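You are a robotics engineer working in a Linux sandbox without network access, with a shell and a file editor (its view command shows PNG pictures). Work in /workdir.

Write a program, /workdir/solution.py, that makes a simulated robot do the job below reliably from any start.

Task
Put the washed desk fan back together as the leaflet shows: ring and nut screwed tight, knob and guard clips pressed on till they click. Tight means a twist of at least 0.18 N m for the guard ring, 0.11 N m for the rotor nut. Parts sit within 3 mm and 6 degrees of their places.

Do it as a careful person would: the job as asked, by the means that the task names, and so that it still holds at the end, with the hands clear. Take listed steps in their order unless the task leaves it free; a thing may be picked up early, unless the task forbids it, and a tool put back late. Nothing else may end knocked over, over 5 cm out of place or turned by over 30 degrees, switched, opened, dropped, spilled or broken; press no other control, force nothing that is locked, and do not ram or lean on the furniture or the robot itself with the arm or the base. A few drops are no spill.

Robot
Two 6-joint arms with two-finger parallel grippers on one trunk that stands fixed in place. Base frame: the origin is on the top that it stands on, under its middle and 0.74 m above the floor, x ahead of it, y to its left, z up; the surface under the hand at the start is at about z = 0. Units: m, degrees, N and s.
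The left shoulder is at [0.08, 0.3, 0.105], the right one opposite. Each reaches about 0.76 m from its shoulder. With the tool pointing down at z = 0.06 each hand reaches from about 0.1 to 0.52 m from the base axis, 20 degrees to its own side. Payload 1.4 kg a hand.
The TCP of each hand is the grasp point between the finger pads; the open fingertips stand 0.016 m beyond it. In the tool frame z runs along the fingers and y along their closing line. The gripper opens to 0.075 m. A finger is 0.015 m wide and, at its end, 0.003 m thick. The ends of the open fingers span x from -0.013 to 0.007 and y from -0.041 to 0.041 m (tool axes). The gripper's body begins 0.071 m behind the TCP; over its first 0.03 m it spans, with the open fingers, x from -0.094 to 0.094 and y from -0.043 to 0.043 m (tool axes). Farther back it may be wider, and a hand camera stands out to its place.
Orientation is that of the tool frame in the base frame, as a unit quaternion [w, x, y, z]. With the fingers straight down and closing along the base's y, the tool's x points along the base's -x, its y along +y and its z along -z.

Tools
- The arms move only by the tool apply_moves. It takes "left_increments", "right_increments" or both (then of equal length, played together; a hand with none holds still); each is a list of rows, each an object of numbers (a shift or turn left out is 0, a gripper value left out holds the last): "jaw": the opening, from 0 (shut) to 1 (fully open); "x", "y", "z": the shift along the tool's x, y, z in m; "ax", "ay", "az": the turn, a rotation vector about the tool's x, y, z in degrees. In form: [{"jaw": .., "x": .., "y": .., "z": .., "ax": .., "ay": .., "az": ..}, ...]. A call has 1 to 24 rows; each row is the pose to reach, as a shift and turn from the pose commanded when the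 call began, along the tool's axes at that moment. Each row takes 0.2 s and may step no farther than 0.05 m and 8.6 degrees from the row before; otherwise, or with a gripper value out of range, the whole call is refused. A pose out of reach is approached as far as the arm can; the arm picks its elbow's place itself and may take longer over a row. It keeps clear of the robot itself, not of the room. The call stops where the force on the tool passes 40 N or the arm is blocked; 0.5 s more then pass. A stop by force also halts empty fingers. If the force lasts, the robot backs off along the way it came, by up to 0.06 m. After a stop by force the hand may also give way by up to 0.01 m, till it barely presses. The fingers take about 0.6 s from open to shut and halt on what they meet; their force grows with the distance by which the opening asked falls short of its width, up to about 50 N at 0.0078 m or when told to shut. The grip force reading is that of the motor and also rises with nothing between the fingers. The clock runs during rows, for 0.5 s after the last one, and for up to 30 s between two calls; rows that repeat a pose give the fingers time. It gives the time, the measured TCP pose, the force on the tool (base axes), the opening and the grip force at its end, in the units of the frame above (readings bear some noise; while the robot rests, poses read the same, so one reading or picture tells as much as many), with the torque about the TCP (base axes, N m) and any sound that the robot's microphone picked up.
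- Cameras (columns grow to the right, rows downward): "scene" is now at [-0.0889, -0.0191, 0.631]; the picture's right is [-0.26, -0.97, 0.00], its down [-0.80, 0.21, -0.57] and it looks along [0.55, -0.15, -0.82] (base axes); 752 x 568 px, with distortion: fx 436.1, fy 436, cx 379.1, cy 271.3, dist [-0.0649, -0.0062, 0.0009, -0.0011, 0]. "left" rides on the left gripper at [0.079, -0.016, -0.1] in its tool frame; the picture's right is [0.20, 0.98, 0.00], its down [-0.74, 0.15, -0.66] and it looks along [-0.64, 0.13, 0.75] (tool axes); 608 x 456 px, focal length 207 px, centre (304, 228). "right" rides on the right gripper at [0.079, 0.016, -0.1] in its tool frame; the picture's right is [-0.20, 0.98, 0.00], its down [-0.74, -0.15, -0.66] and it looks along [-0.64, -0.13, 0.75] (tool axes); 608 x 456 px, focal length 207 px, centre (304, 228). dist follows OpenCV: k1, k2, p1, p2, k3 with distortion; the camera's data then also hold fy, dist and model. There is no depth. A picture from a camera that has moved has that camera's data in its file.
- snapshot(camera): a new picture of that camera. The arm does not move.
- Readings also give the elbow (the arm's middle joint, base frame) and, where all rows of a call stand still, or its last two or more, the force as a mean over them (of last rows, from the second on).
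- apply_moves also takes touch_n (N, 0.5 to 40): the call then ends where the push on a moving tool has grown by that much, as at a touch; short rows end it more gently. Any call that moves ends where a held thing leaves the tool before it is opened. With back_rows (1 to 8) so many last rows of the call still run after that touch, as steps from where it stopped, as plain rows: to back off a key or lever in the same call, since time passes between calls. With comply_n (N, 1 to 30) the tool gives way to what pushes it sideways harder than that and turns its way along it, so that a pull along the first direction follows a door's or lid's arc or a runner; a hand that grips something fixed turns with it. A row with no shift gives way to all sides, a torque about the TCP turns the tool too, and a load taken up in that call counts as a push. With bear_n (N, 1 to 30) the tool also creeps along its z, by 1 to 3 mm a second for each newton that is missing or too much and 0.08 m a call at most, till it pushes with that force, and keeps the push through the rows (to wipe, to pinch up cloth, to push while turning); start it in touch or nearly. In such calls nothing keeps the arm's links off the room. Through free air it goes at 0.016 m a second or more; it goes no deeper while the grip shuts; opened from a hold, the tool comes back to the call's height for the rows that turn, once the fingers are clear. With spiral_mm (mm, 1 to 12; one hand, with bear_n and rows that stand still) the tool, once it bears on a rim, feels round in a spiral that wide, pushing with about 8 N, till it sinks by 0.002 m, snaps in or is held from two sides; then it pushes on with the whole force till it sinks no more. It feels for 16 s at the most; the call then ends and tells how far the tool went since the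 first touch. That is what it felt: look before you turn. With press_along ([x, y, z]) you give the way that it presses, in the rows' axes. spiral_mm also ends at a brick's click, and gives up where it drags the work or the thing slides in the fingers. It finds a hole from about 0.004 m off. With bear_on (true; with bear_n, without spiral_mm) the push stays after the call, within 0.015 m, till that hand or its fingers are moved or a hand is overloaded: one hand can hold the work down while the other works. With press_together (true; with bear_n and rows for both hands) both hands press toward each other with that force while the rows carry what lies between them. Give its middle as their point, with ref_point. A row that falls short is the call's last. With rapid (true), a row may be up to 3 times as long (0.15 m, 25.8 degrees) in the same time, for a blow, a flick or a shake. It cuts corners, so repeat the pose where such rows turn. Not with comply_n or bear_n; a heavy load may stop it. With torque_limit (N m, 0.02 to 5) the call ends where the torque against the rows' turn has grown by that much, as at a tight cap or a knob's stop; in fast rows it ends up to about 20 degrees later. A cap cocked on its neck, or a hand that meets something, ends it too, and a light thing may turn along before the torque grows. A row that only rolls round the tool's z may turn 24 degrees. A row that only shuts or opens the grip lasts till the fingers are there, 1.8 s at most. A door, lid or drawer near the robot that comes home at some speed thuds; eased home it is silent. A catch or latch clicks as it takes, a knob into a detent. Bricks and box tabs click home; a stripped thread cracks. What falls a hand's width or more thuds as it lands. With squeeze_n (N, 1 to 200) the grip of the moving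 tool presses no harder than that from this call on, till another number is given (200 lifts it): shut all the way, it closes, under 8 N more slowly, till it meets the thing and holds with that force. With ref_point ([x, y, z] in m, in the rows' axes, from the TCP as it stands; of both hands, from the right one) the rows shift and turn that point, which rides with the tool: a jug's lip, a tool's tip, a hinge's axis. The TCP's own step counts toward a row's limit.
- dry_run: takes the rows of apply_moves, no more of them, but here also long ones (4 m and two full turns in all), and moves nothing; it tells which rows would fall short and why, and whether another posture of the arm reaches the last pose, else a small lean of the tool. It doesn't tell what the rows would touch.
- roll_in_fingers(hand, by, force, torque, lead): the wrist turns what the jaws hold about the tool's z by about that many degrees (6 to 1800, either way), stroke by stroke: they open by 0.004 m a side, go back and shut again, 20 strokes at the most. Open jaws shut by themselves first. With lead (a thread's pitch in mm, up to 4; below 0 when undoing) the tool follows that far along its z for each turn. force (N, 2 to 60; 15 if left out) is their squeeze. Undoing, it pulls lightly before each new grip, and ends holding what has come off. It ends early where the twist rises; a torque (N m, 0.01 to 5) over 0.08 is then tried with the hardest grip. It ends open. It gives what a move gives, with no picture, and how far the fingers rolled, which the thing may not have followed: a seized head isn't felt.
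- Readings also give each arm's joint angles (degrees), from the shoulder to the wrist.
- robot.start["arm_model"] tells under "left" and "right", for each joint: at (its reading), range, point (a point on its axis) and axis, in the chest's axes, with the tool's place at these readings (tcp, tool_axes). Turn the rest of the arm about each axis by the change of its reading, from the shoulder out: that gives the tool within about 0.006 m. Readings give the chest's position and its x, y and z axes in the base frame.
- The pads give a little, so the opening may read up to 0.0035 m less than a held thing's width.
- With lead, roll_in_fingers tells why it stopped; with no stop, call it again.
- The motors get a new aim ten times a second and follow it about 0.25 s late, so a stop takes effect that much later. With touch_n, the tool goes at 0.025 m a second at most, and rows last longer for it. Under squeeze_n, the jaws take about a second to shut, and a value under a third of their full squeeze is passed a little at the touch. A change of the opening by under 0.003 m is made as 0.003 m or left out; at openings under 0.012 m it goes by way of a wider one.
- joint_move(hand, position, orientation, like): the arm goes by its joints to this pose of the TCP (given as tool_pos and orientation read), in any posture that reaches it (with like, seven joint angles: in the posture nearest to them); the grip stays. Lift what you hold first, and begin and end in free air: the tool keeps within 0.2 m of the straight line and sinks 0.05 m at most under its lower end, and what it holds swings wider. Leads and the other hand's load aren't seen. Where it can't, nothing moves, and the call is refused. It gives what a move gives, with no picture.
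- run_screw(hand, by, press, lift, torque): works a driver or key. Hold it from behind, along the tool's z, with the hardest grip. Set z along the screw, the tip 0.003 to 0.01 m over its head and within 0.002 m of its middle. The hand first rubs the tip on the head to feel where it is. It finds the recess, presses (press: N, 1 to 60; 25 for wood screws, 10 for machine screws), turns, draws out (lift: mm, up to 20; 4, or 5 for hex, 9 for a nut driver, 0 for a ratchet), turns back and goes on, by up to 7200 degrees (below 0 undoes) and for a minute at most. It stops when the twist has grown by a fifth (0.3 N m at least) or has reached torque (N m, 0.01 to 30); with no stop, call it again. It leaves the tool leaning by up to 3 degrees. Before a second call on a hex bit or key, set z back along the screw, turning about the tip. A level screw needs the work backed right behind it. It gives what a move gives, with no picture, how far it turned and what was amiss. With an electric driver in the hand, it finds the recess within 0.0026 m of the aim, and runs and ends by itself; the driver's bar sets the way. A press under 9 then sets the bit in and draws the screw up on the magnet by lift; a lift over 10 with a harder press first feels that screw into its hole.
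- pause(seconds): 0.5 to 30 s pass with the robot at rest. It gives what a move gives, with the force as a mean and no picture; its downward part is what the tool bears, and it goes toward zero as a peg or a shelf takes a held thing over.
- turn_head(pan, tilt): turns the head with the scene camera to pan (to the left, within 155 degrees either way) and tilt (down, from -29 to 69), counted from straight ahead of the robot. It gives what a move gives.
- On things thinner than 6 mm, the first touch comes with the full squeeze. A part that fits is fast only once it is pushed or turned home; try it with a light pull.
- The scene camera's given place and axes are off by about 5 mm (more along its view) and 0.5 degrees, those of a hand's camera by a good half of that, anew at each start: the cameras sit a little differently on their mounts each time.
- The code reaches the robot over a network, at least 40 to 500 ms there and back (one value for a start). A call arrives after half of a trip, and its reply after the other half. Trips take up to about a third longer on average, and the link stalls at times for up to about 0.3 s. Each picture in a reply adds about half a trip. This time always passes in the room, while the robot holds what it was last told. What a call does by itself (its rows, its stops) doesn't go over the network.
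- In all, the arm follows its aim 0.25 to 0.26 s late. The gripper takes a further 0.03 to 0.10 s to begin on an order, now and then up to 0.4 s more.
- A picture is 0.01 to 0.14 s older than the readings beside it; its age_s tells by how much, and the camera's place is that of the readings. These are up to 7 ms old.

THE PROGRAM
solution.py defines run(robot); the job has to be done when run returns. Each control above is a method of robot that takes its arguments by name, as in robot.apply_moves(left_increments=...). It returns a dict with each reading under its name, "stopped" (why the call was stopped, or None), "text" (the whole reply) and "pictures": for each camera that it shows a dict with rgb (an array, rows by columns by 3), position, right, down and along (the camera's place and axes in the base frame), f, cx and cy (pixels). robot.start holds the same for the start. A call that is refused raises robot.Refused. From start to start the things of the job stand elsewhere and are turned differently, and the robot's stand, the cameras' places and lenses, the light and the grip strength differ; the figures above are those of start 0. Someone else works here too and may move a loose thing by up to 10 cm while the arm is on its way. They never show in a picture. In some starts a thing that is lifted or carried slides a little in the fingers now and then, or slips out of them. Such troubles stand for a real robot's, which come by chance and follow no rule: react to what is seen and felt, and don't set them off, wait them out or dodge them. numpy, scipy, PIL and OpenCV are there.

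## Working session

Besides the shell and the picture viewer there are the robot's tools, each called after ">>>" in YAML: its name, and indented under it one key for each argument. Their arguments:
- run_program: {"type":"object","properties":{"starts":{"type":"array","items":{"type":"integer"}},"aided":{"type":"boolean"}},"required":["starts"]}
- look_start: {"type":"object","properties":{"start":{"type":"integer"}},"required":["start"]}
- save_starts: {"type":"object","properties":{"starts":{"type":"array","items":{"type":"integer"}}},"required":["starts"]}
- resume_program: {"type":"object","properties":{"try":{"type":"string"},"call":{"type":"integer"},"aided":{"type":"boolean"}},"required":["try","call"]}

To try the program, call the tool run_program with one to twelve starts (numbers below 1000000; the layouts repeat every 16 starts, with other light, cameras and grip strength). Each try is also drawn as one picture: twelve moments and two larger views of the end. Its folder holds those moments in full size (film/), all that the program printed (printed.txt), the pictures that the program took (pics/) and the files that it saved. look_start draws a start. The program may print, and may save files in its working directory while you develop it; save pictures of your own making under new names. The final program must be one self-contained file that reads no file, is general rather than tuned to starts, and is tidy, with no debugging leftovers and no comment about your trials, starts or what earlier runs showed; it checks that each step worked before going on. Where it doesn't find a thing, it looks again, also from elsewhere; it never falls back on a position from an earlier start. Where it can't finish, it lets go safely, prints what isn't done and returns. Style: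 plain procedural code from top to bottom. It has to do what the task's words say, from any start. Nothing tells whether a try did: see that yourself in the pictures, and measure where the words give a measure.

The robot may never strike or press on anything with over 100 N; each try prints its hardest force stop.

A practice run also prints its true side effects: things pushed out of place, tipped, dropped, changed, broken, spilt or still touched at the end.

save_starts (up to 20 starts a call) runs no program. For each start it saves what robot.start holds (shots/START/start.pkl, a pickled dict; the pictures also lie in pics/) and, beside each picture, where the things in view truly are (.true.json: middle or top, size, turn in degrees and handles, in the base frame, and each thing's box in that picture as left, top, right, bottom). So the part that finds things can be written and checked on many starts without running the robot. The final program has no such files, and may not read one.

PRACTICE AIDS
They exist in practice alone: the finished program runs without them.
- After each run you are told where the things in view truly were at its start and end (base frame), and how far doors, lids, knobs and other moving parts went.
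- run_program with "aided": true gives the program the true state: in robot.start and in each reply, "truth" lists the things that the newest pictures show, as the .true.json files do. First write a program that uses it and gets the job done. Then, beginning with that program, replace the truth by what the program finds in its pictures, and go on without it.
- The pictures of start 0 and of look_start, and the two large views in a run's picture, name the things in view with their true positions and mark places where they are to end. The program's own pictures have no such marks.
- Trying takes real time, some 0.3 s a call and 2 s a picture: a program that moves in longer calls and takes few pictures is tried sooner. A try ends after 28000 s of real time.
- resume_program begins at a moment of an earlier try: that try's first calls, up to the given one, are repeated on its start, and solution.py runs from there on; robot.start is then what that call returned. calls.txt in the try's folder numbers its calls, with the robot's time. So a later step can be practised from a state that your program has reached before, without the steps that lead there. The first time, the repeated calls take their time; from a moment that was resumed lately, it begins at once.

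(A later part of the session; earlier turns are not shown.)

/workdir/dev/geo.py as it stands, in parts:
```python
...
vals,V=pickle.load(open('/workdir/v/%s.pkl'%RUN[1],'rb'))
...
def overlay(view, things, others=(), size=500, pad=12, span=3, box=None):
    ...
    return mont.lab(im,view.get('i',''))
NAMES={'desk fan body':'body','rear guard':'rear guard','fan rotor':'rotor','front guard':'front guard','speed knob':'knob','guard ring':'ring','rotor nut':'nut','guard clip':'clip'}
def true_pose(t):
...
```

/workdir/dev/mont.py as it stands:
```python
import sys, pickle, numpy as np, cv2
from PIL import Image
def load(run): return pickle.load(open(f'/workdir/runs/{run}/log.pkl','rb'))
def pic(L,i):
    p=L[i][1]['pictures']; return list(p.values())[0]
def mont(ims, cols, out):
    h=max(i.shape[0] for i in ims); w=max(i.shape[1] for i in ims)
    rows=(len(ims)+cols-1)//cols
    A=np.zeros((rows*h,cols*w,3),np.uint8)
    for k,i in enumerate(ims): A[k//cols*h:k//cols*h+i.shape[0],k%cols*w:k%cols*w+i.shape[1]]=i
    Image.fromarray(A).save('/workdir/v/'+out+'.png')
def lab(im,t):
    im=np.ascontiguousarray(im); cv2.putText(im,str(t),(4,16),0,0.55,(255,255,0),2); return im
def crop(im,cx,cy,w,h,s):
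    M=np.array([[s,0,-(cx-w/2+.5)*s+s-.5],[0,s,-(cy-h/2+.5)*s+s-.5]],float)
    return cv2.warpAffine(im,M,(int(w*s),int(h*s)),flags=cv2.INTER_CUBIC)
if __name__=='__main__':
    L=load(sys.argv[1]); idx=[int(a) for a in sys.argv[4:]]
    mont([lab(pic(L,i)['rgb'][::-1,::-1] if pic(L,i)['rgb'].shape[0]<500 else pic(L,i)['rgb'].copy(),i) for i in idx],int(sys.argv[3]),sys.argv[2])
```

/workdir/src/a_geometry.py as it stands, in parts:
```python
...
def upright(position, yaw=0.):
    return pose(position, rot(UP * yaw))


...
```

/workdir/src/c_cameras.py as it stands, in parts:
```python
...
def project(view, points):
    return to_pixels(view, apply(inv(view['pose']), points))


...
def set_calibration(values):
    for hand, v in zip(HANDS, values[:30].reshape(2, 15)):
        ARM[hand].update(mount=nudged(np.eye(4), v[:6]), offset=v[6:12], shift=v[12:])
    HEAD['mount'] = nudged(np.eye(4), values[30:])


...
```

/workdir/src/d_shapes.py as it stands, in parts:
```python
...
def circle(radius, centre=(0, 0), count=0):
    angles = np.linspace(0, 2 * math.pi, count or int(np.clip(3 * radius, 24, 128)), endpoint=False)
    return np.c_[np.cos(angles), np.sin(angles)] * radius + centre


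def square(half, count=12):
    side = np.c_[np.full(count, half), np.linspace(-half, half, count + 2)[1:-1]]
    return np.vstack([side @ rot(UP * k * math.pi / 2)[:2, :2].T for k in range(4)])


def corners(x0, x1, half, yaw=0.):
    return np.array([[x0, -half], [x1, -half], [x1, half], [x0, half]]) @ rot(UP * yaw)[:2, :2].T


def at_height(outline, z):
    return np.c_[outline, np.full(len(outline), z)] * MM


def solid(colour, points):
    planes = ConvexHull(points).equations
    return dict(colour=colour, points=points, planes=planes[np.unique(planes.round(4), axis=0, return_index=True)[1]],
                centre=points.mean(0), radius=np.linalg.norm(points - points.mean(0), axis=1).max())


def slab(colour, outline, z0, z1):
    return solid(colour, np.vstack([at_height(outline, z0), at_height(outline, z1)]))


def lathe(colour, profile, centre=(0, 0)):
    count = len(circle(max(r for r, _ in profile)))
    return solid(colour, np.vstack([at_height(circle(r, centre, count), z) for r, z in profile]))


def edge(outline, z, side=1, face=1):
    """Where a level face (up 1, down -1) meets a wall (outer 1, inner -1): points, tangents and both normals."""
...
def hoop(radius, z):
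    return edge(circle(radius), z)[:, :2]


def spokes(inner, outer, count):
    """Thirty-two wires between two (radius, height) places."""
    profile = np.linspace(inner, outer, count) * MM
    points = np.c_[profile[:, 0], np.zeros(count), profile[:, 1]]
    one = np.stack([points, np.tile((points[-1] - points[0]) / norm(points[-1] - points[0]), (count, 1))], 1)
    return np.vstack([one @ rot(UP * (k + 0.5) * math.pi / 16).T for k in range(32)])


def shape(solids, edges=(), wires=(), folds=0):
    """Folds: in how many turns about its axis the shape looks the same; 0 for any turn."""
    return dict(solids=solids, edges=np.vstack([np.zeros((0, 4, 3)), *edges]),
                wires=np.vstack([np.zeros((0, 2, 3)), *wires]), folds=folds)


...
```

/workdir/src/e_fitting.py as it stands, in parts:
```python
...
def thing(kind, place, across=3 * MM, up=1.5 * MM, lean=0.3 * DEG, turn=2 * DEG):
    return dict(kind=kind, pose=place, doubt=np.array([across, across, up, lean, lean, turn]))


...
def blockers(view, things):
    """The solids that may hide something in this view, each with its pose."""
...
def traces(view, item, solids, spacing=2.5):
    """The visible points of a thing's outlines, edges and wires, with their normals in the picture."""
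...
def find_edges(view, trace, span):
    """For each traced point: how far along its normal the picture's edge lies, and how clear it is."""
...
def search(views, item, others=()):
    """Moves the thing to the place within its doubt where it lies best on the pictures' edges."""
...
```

View /workdir/v/a.png

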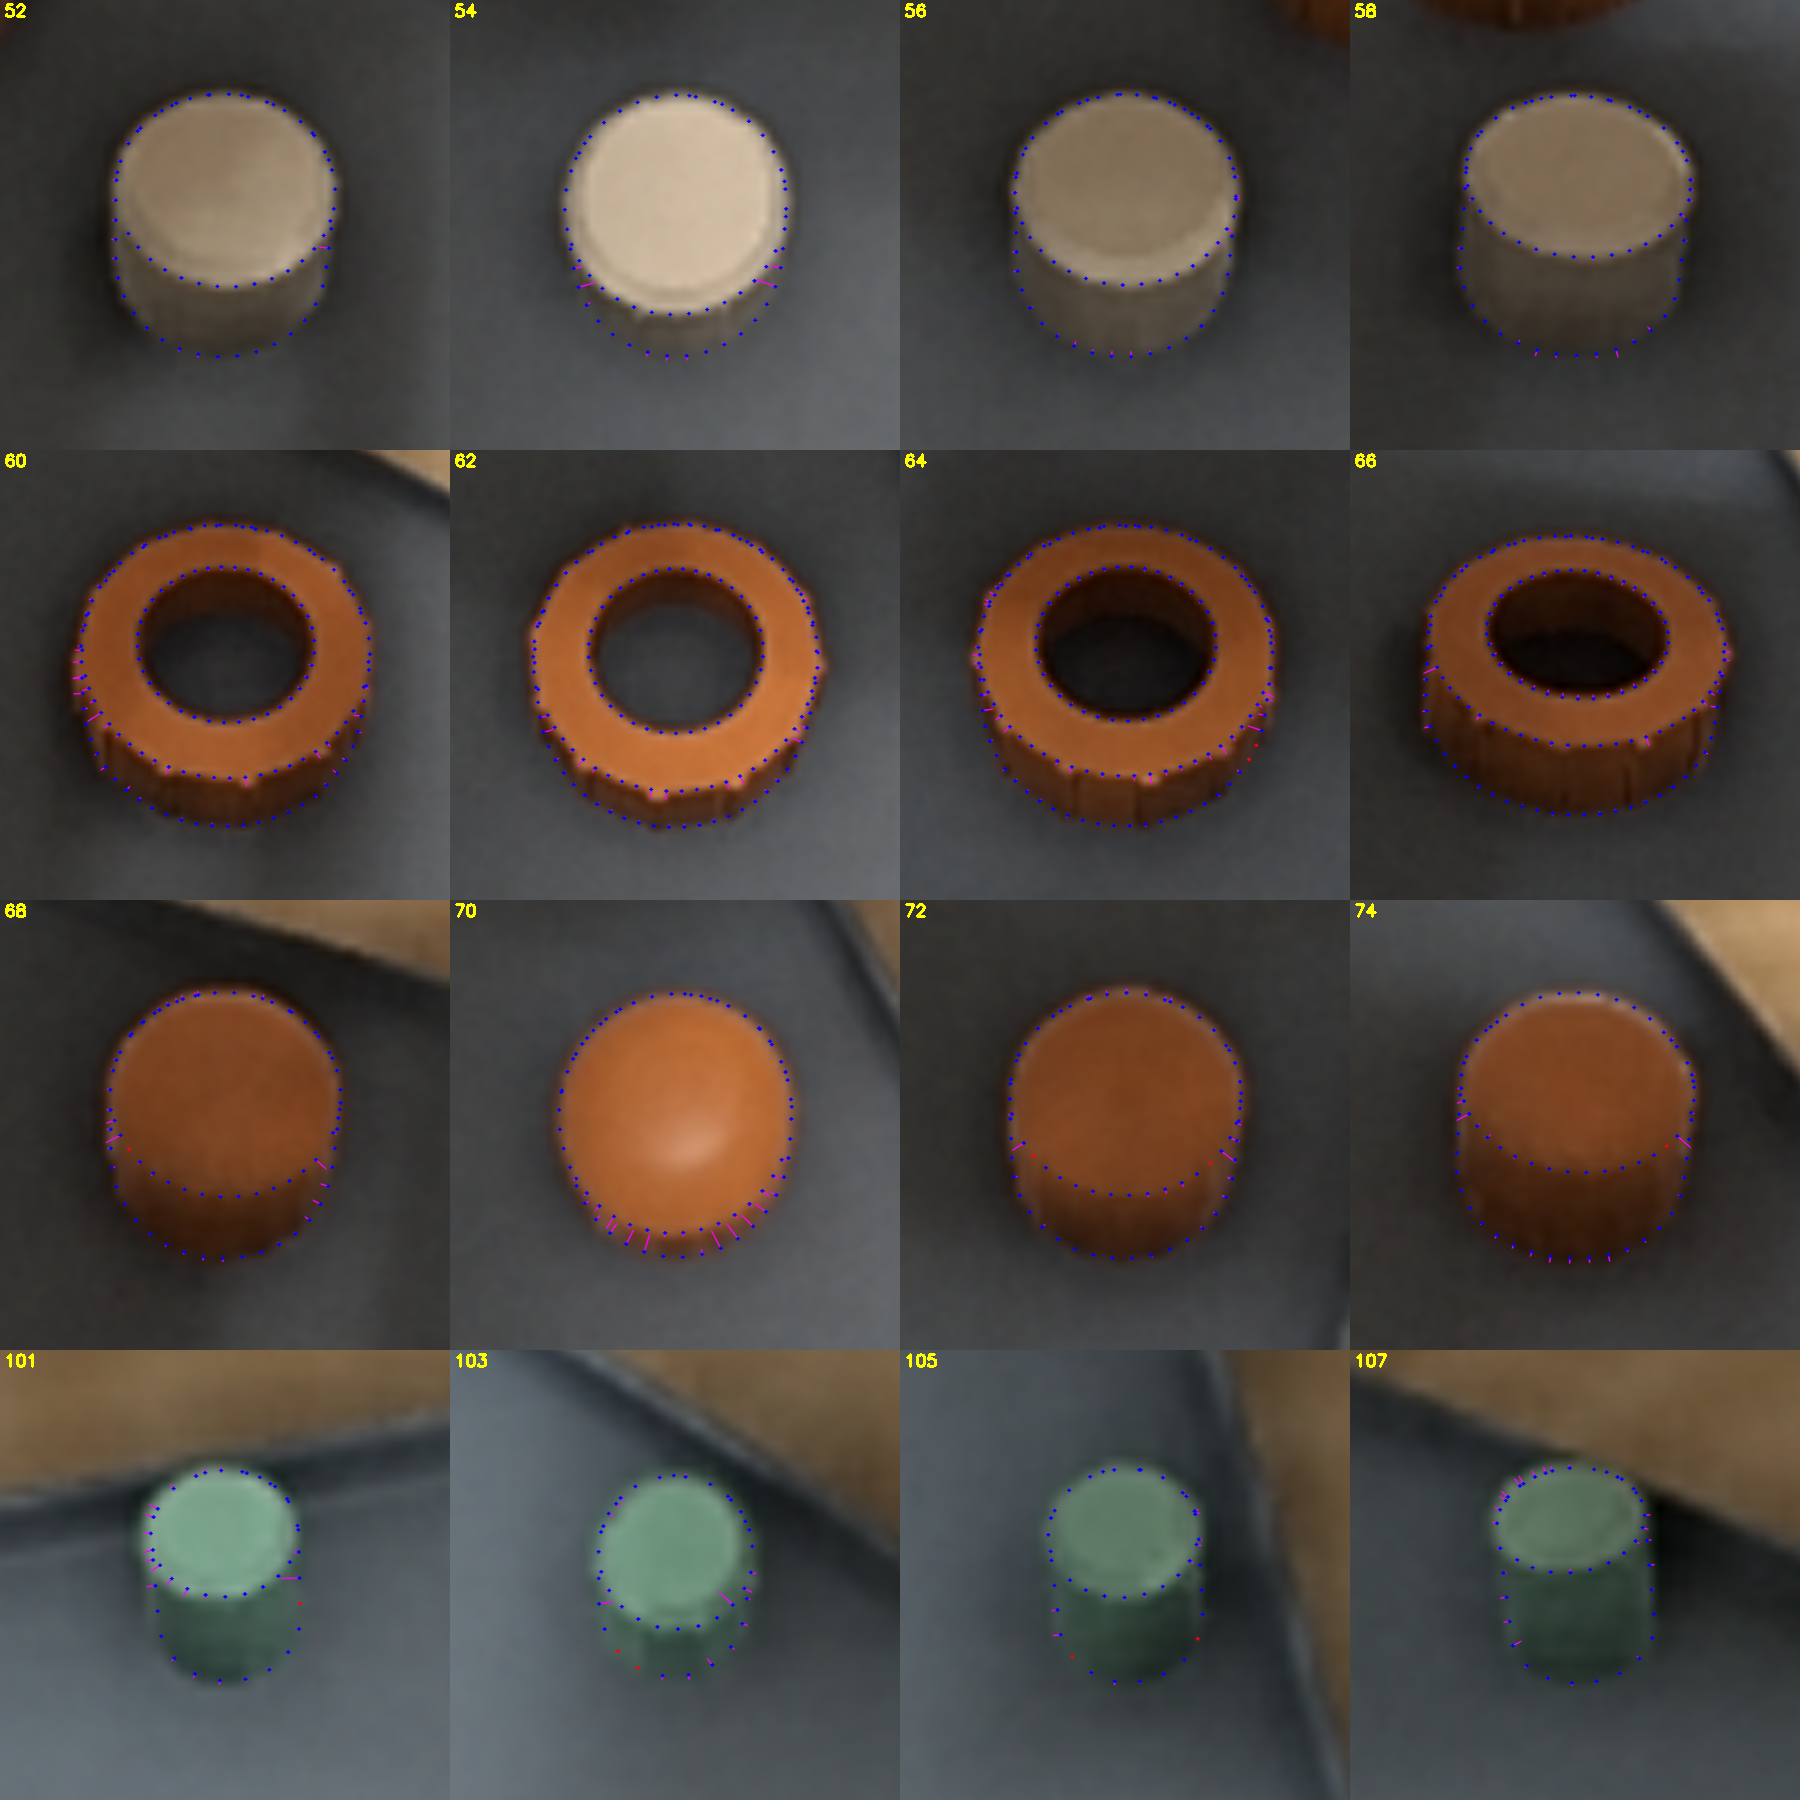

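View /workdir/v/b.png

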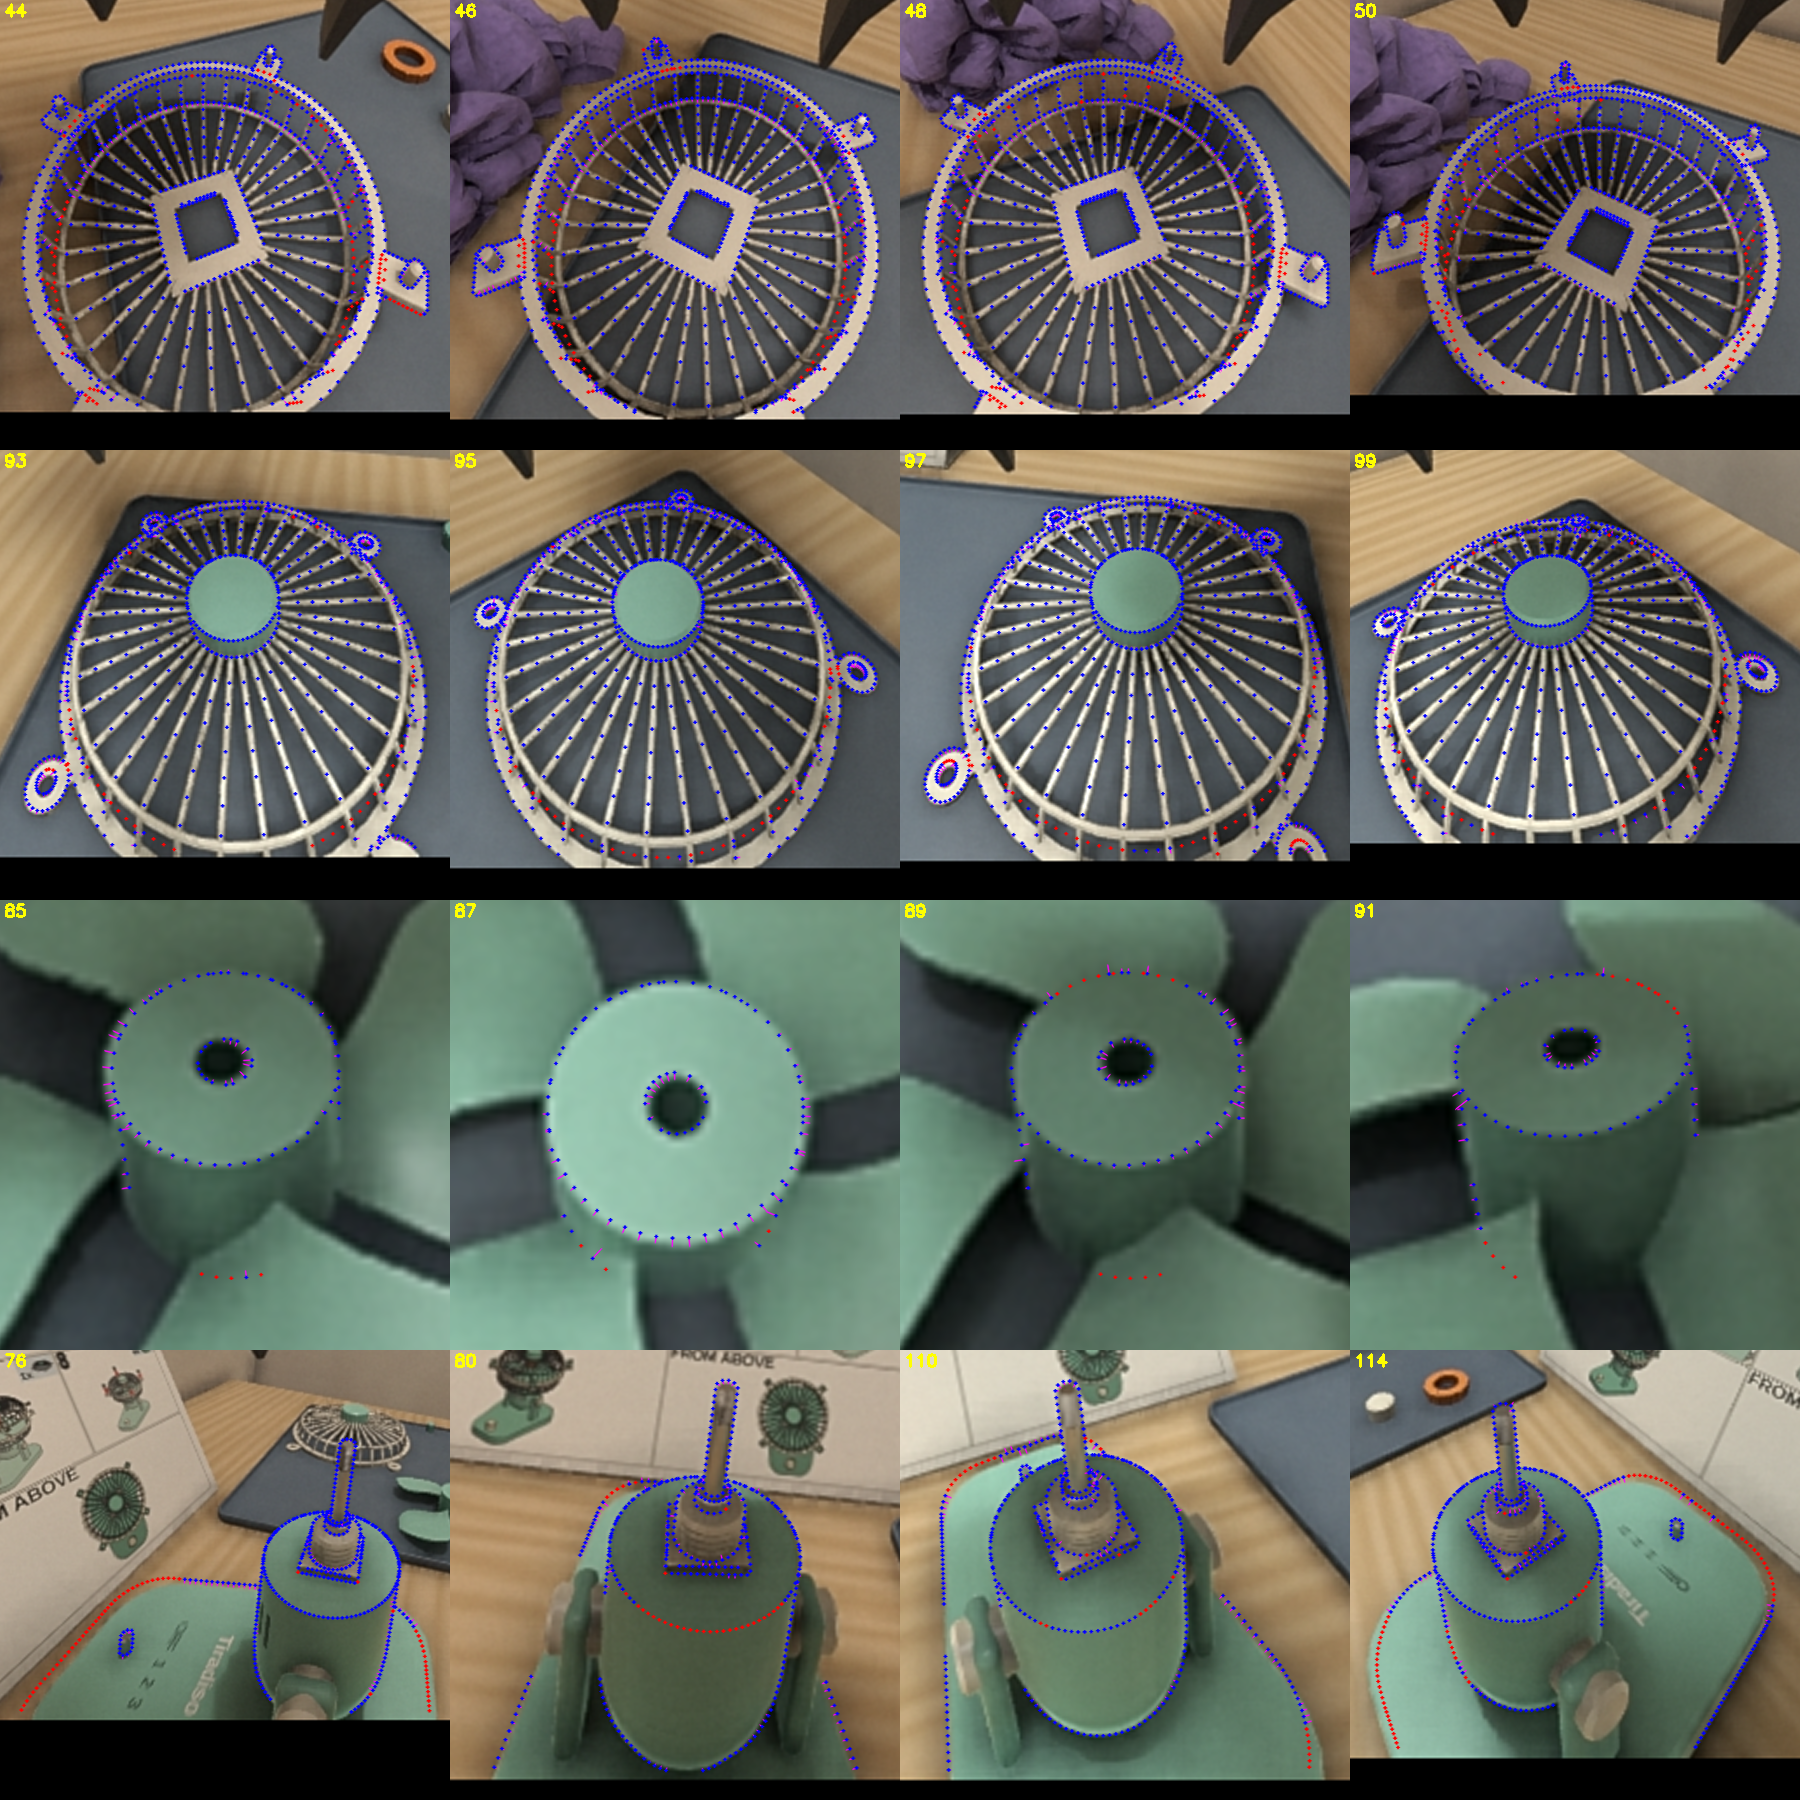

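```bash
cd /workdir && cat > dev/dims.py <<'EOF'
# refines numbers marked ~ in a shape expression against pictures
import re
from scipy.spatial import cKDTree
def refine(kind, text, sets, rounds=8, sigma=2., spans=(5,4,3,3,2,2,2,2)):
    names={}; vals=[]
    def sub(m):
        key=m.group(1) or len(vals)
        if key not in names: names[key]=len(vals); vals.append(float(m.group(2)))
        return 'P[%d]'%names[key]
    code=re.sub(r'(?:([A-Za-z]\w*))?~(-?[\d.]+)?',sub,text); P0=np.array(vals); P=P0.copy()
    build=lambda P: eval(code,dict(globals(),P=P))
    for span in spans[:rounds]:
        base=build(P); alts=[build(P+0.3*e) for e in np.eye(len(P))]
        H=np.eye(len(P))/sigma**2; g=(P0-P)/sigma**2
        for S_ in sets:
            views,it,cal,others=S_[:4]; set_calibration(cal); SHAPES[kind]=base
            vv=fit(views,[it],others,spans=(span,span))
            n=len(P); N=n+6+6*len(vv); h=np.zeros((N,N)); b=np.zeros(N)
            h[n:,n:]=np.diag(np.concatenate([it['doubt']]+[np.repeat((0.4*MM,0.08*DEG),3)]*len(vv))**-2.)
            b[n+6:]=-np.concatenate([gap(a['pose'],c['pose']) for a,c in zip(views,vv)])*np.diag(h)[n+6:]
            for k,v in enumerate(vv):
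                SHAPES[kind]=base; sol=blockers(v,[it,*others]); tr=traces(v,it,sol)
                if len(tr['points'])<5: continue
                off,cl=find_edges(v,tr,span); J=np.zeros((len(off),N))
                for a,alt in enumerate(alts):
                    SHAPES[kind]=alt; t2=traces(v,it,blockers(v,[it,*others]),0.7)
                    f=lambda t:np.c_[t['local']*1e3,3*(t['normals'][:,0]**2-t['normals'][:,1]**2),6*t['normals'].prod(1),50*(t['sort']=='wire'),50*(t['own']!=0)]
                    d,i=cKDTree(f(t2)).query(f(tr)); J[:,a]=((t2['pixels'][i]-tr['pixels'])*tr['normals']).sum(1)/0.3*(d<1.2)
                J[np.abs(J)<0.08]=0
                sl=np.stack([((project(v,tr['points']+e)-tr['pixels'])*tr['normals']).sum(1) for e in 1e-5*np.eye(3)],1)/1e-5
                J[:,n:n+6]=np.c_[sl,np.cross(tr['points']-it['pose'][:3,3],sl)]
                J[:,n+6+6*k:n+12+6*k]=-np.c_[sl,np.cross(tr['points']-v['pose'][:3,3],sl)]
                w=cl/(1+(off/(0.4*span))**2)**2; h+=J.T*w@J; b+=J.T*w@off
            K=h[:n,n:]@np.linalg.inv(h[n:,n:]); H+=h[:n,:n]-K@h[n:,:n]; g+=b[:n]-K@b[n:]
        P=P+np.clip(np.linalg.solve(H,g),-2,2)
    SHAPES[kind]=build(P); sd=np.sqrt(np.diag(np.linalg.inv(H)))
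    print(re.sub(r'P\[(\d+)\]',lambda m:'%.1f'%P[int(m.group(1))]+('?' if sd[int(m.group(1))]>0.35 else ''),code))
    for S_ in sets:
        views,it,cal,others=S_[:4]; set_calibration(cal); S_[4:]=[fit(views,[it],others)]; print('   ',it['pose'][:3,3]*1e3,'%.2f'%it['fits'])
EOF
cat > /tmp/t.py <<'EOF'
exec(open('/workdir/dev/geo.py').read()); exec(open('/workdir/dev/dims.py').read())
c4,V4=vals,V; c9,V9=pickle.load(open('/workdir/v/geo9.pkl','rb')); R=pickle.load(open('/workdir/v/fit9.pkl','rb'))
def s9(k): it,vv=R[k]; it['doubt']=np.array([3e-3,3e-3,3e-3,.01,.01,.03]); return [[V9[v['i']] for v in vv],it,c9,[]]
def s4(k,ids,p,yaw):
    set_calibration(c4); it=thing(k,upright(p,yaw*DEG),2*MM,2*MM); vs=[V4[i] for i in ids]; search(vs,it); it['doubt']=np.array([3e-3,3e-3,3e-3,.01,.01,.03]); return [vs,it,c4,[]]
def outline(i,a,b,c,d,e,f): return np.vstack([circle(r-i,(x,s*y),48) for s in (1,-1) for x,y,r in ((a,b,c),(d,e,f))])
sets=[s9('body'),s4('body',(5,7,9,11,13,15,18),(0.4516,-0.0505,-0.0045),180),s4('body',(20,27,29,37,39,41,43,45,47,50),(0.4636,-0.0445,-0.0045),180.5)]
sets[0][1]['pose'][2,3]=-0.0027
refine('body',"""shape([solid('green', np.vstack([at_height(outline(i,a~113,b~23.5,c~30,d~-26,e~30.5,f~40), z) for i, z in ((0, ~4), (0, h~16), (1.2, h~+2.8), (4, h~+4))])),
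 lathe('green', [(~27, ~34), (~35, 49), (m~36, 59), (m~, t~103.5)]),
 *[slab(None, corners(-13, 13, 5) + (0, y), 20, 82) for y in (-45, 45)], *[slab(None, corners(-12, 12, 12) + (0, y), 57, 82) for y in (-46, 46)],
 slab('cream', corners(-q~15, q~, q~), t~, u~106.5), lathe('cream', [(w~13, u~), (w~, ~119), (~11, v~120.5)]),
 lathe('steel', [(s~6.5, v~), (s~, y~125.5)]), lathe('steel', [(r~4, y~), (r~, ~167), (~3, 168)]),
 lathe('steel', [(p~3, h~+4), (p~, ~30), (~2, ~31.5)], (~112,0))],
 [edge(circle(m~), t~), edge(square(q~), u~), edge(circle(s~), y~)], folds=1)""",sets,spans=(8,7,6,5,4,3,2,2))
ims=[]
for S in sets: set_calibration(S[2]); ims+=[overlay(v,[S[1]],size=450) for v in S[4][::2]]
mont.mont(ims[:12],4,'a')
refine('rear guard',"""shape([part for a in LUGS for part in (slab('cream', corners(89, ~108, ~8, a), ~39, t~45), lathe('cream', [(p~3, t~), (p~, ~59), (~1.5, ~61)], r~99.5*np.array([math.cos(a),math.sin(a)])))],
 [edge(square(~27.5, 16), 3), edge(square(q~15.5), 3, -1), edge(square(q~), 0, -1, -1),
 edge(circle(o~90), t~), edge(circle(i~84), t~, -1), edge(circle(o~), b~38, 1, -1), edge(circle(i~), b~, -1, -1)],
 [spokes((42, ~3.5), (77, ~9), 6), spokes((~83.5, 15), (~86.5, 34), 4), hoop(~83, ~10)], folds=4)""",sets:=[s9('rear guard'),s4('rear guard',(59,62,65),(0.368,0.380,0.004),-179)])
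ims=[]
for S in sets: set_calibration(S[2]); ims+=[overlay(v,[S[1]],size=900) for v in S[4][-1:]]
refine('front guard',"""shape([lathe('green', [(r~22, ~28), (r~, t~41.5), (~19.5, ~43.5)]), *[lathe('cream', [(e~8.5, 0), (e~, h~3)], p~99.5*np.array([math.cos(a),math.sin(a)])) for a in LUGS]],
 [edge(circle(r~), t~), edge(circle(o~90), ~4), edge(circle(o~), 0, 1, -1), *[edge(circle(~4, p~*np.array([math.cos(a),math.sin(a)])), h~, -1) for a in LUGS]],
 [spokes((32, ~27), (77, ~20.5), 7), spokes((~86, 7), (~84, 14), 2), hoop(~82, ~20)], folds=4)""",sets:=[s9('front guard'),s4('front guard',(27,29,31,33),(0.440,-0.432,0.004),-90)])
for S in sets: set_calibration(S[2]); ims+=[overlay(v,[S[1]],size=900) for v in S[4][1:2]]
mont.mont(ims,2,'b')
refine('knob',"shape([lathe('cream', [(r~13, 0), (r~, t~14.3), (~10.5, 16)])], [edge(circle(r~), t~)])",[s9('knob')])
refine('ring',"shape([lathe('orange', [(r~21.5, 0), (r~, 12)])], [edge(circle(~21.3), 12), edge(circle(~13.2), 12, -1)])",[s9('ring')])
refine('nut',"shape([lathe('orange', [(r~14, 0), (r~, t~13), (~11, ~17), (~5, ~19.5)])], [edge(circle(r~), t~)])",[s9('nut'),s4('nut',(71,77),(0.399,0.187,0.001),0)])
refine('clip',"shape([lathe('green', [(r~7, 0), (r~, t~13.4), (~5, 15)])], [edge(circle(r~), t~)])",[s9('clip')])
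refine('rotor',"shape([lathe(None, [(r~17.5, 0), (r~, 30)])],[edge(circle(r~), 30), edge(circle(~4.2), 30, -1)])",[s9('rotor'),s4('rotor',(27,29),(0.297,-0.279,0.003),-55)])
EOF
time python /tmp/t.py
```

```text
shape([solid('green', np.vstack([at_height(outline(i,105.9,21.1,31.8,-32.6,32.9?,37.6), z) for i, z in ((0, 3.1), (0, 15.5), (1.2, 15.5+2.8), (4, 15.5+4))])),
 lathe('green', [(24.7?, 37.1), (33.6, 49), (35.9, 59), (35.9, 104.2)]),
 *[slab(None, corners(-13, 13, 5) + (0, y), 20, 82) for y in (-45, 45)], *[slab(None, corners(-12, 12, 12) + (0, y), 57, 82) for y in (-46, 46)],
 slab('cream', corners(-14.8, 14.8, 14.8), 104.2, 108.0), lathe('cream', [(12.8, 108.0), (12.8, 119.2), (9.5, 122.8)]),
 lathe('steel', [(6.0, 122.8), (6.0, 125.5)]), lathe('steel', [(3.8, 125.5), (3.8, 165.8), (2.0, 168)]),
 lathe('steel', [(3.0, 15.5+4), (3.0, 29.1?), (1.0?, 31.7?)], (112.7,0))],
 [edge(circle(35.9), 104.2), edge(square(14.8), 108.0), edge(circle(6.0), 125.5)], folds=1)
    [387.82 -81.45  -2.2 ] 0.85
    [449.83 -50.67  -2.22] 0.61
    [462.12 -43.89  -3.89] 0.71
shape([part for a in LUGS for part in (slab('cream', corners(89, 108.8, 7.7, a), 42.1, 47.0), lathe('cream', [(2.9, 47.0), (2.9, 59.8), (1.6, 61.0)], 101.2*np.array([math.cos(a),math.sin(a)])))],
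 [edge(square(28.0, 16), 3), edge(square(15.2), 3, -1), edge(square(15.2), 0, -1, -1),
 edge(circle(91.0), 47.0), edge(circle(84.5), 47.0, -1), edge(circle(91.0), 41.0, 1, -1), edge(circle(84.5), 41.0, -1, -1)],
 [spokes((42, 4.9), (77, 12.7), 6), spokes((81.0, 15), (84.4, 34), 4), hoop(81.0, 11.5)], folds=4)
    [364.38 379.38   3.09] 0.83
    [368.53 380.05   3.51] 0.77
shape([lathe('green', [(22.0, 29.4), (22.0, 41.9), (20.2?, 43.9)]), *[lathe('cream', [(8.7, 0), (8.7, 0.1)], 100.7*np.array([math.cos(a),math.sin(a)])) for a in LUGS]],
 [edge(circle(22.0), 41.9), edge(circle(90.8), 2.1), edge(circle(90.8), 0, 1, -1), *[edge(circle(3.2, 100.7*np.array([math.cos(a),math.sin(a)])), 0.1, -1) for a in LUGS]],
 [spokes((32, 27.2), (77, 19.9), 7), spokes((86.9, 7), (82.6, 14), 2), hoop(79.8, 19.8)], folds=4)
    [ 439.79 -445.2     4.37] 0.91
    [ 442.37 -430.      5.11] 0.83
shape([lathe('cream', [(13.2, 0), (13.2, 14.1), (10.5?, 16)])], [edge(circle(13.2), 14.1)])
    [375.42 169.44   1.97] 0.96
shape([lathe('orange', [(21.7, 0), (21.7, 12)])], [edge(circle(21.9), 12), edge(circle(13.0), 12, -1)])
    [441.82 165.37   1.75] 0.94
shape([lathe('orange', [(14.0, 0), (14.0, 13.6), (12.1, 16.7), (5.3?, 19.5?)])], [edge(circle(14.0), 13.6)])
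    [300.82 138.28   3.91] 0.91
    [400.77 186.94   1.93] 0.92
shape([lathe('green', [(7.2, 0), (7.2, 13.5?), (5.0?, 15)])], [edge(circle(7.2), 13.5?)])
    [ 316.31 -531.84    0.97] 0.93
shape([lathe(None, [(18.1, 0), (18.1, 30)])],[edge(circle(18.1), 30), edge(circle(4.0), 30, -1)])
    [ 289.73 -297.14    2.82] 0.94
    [ 299.24 -277.95    2.02] 0.98
real	0m53.865s
user	1m31.826s
sys	0m0.759s
```

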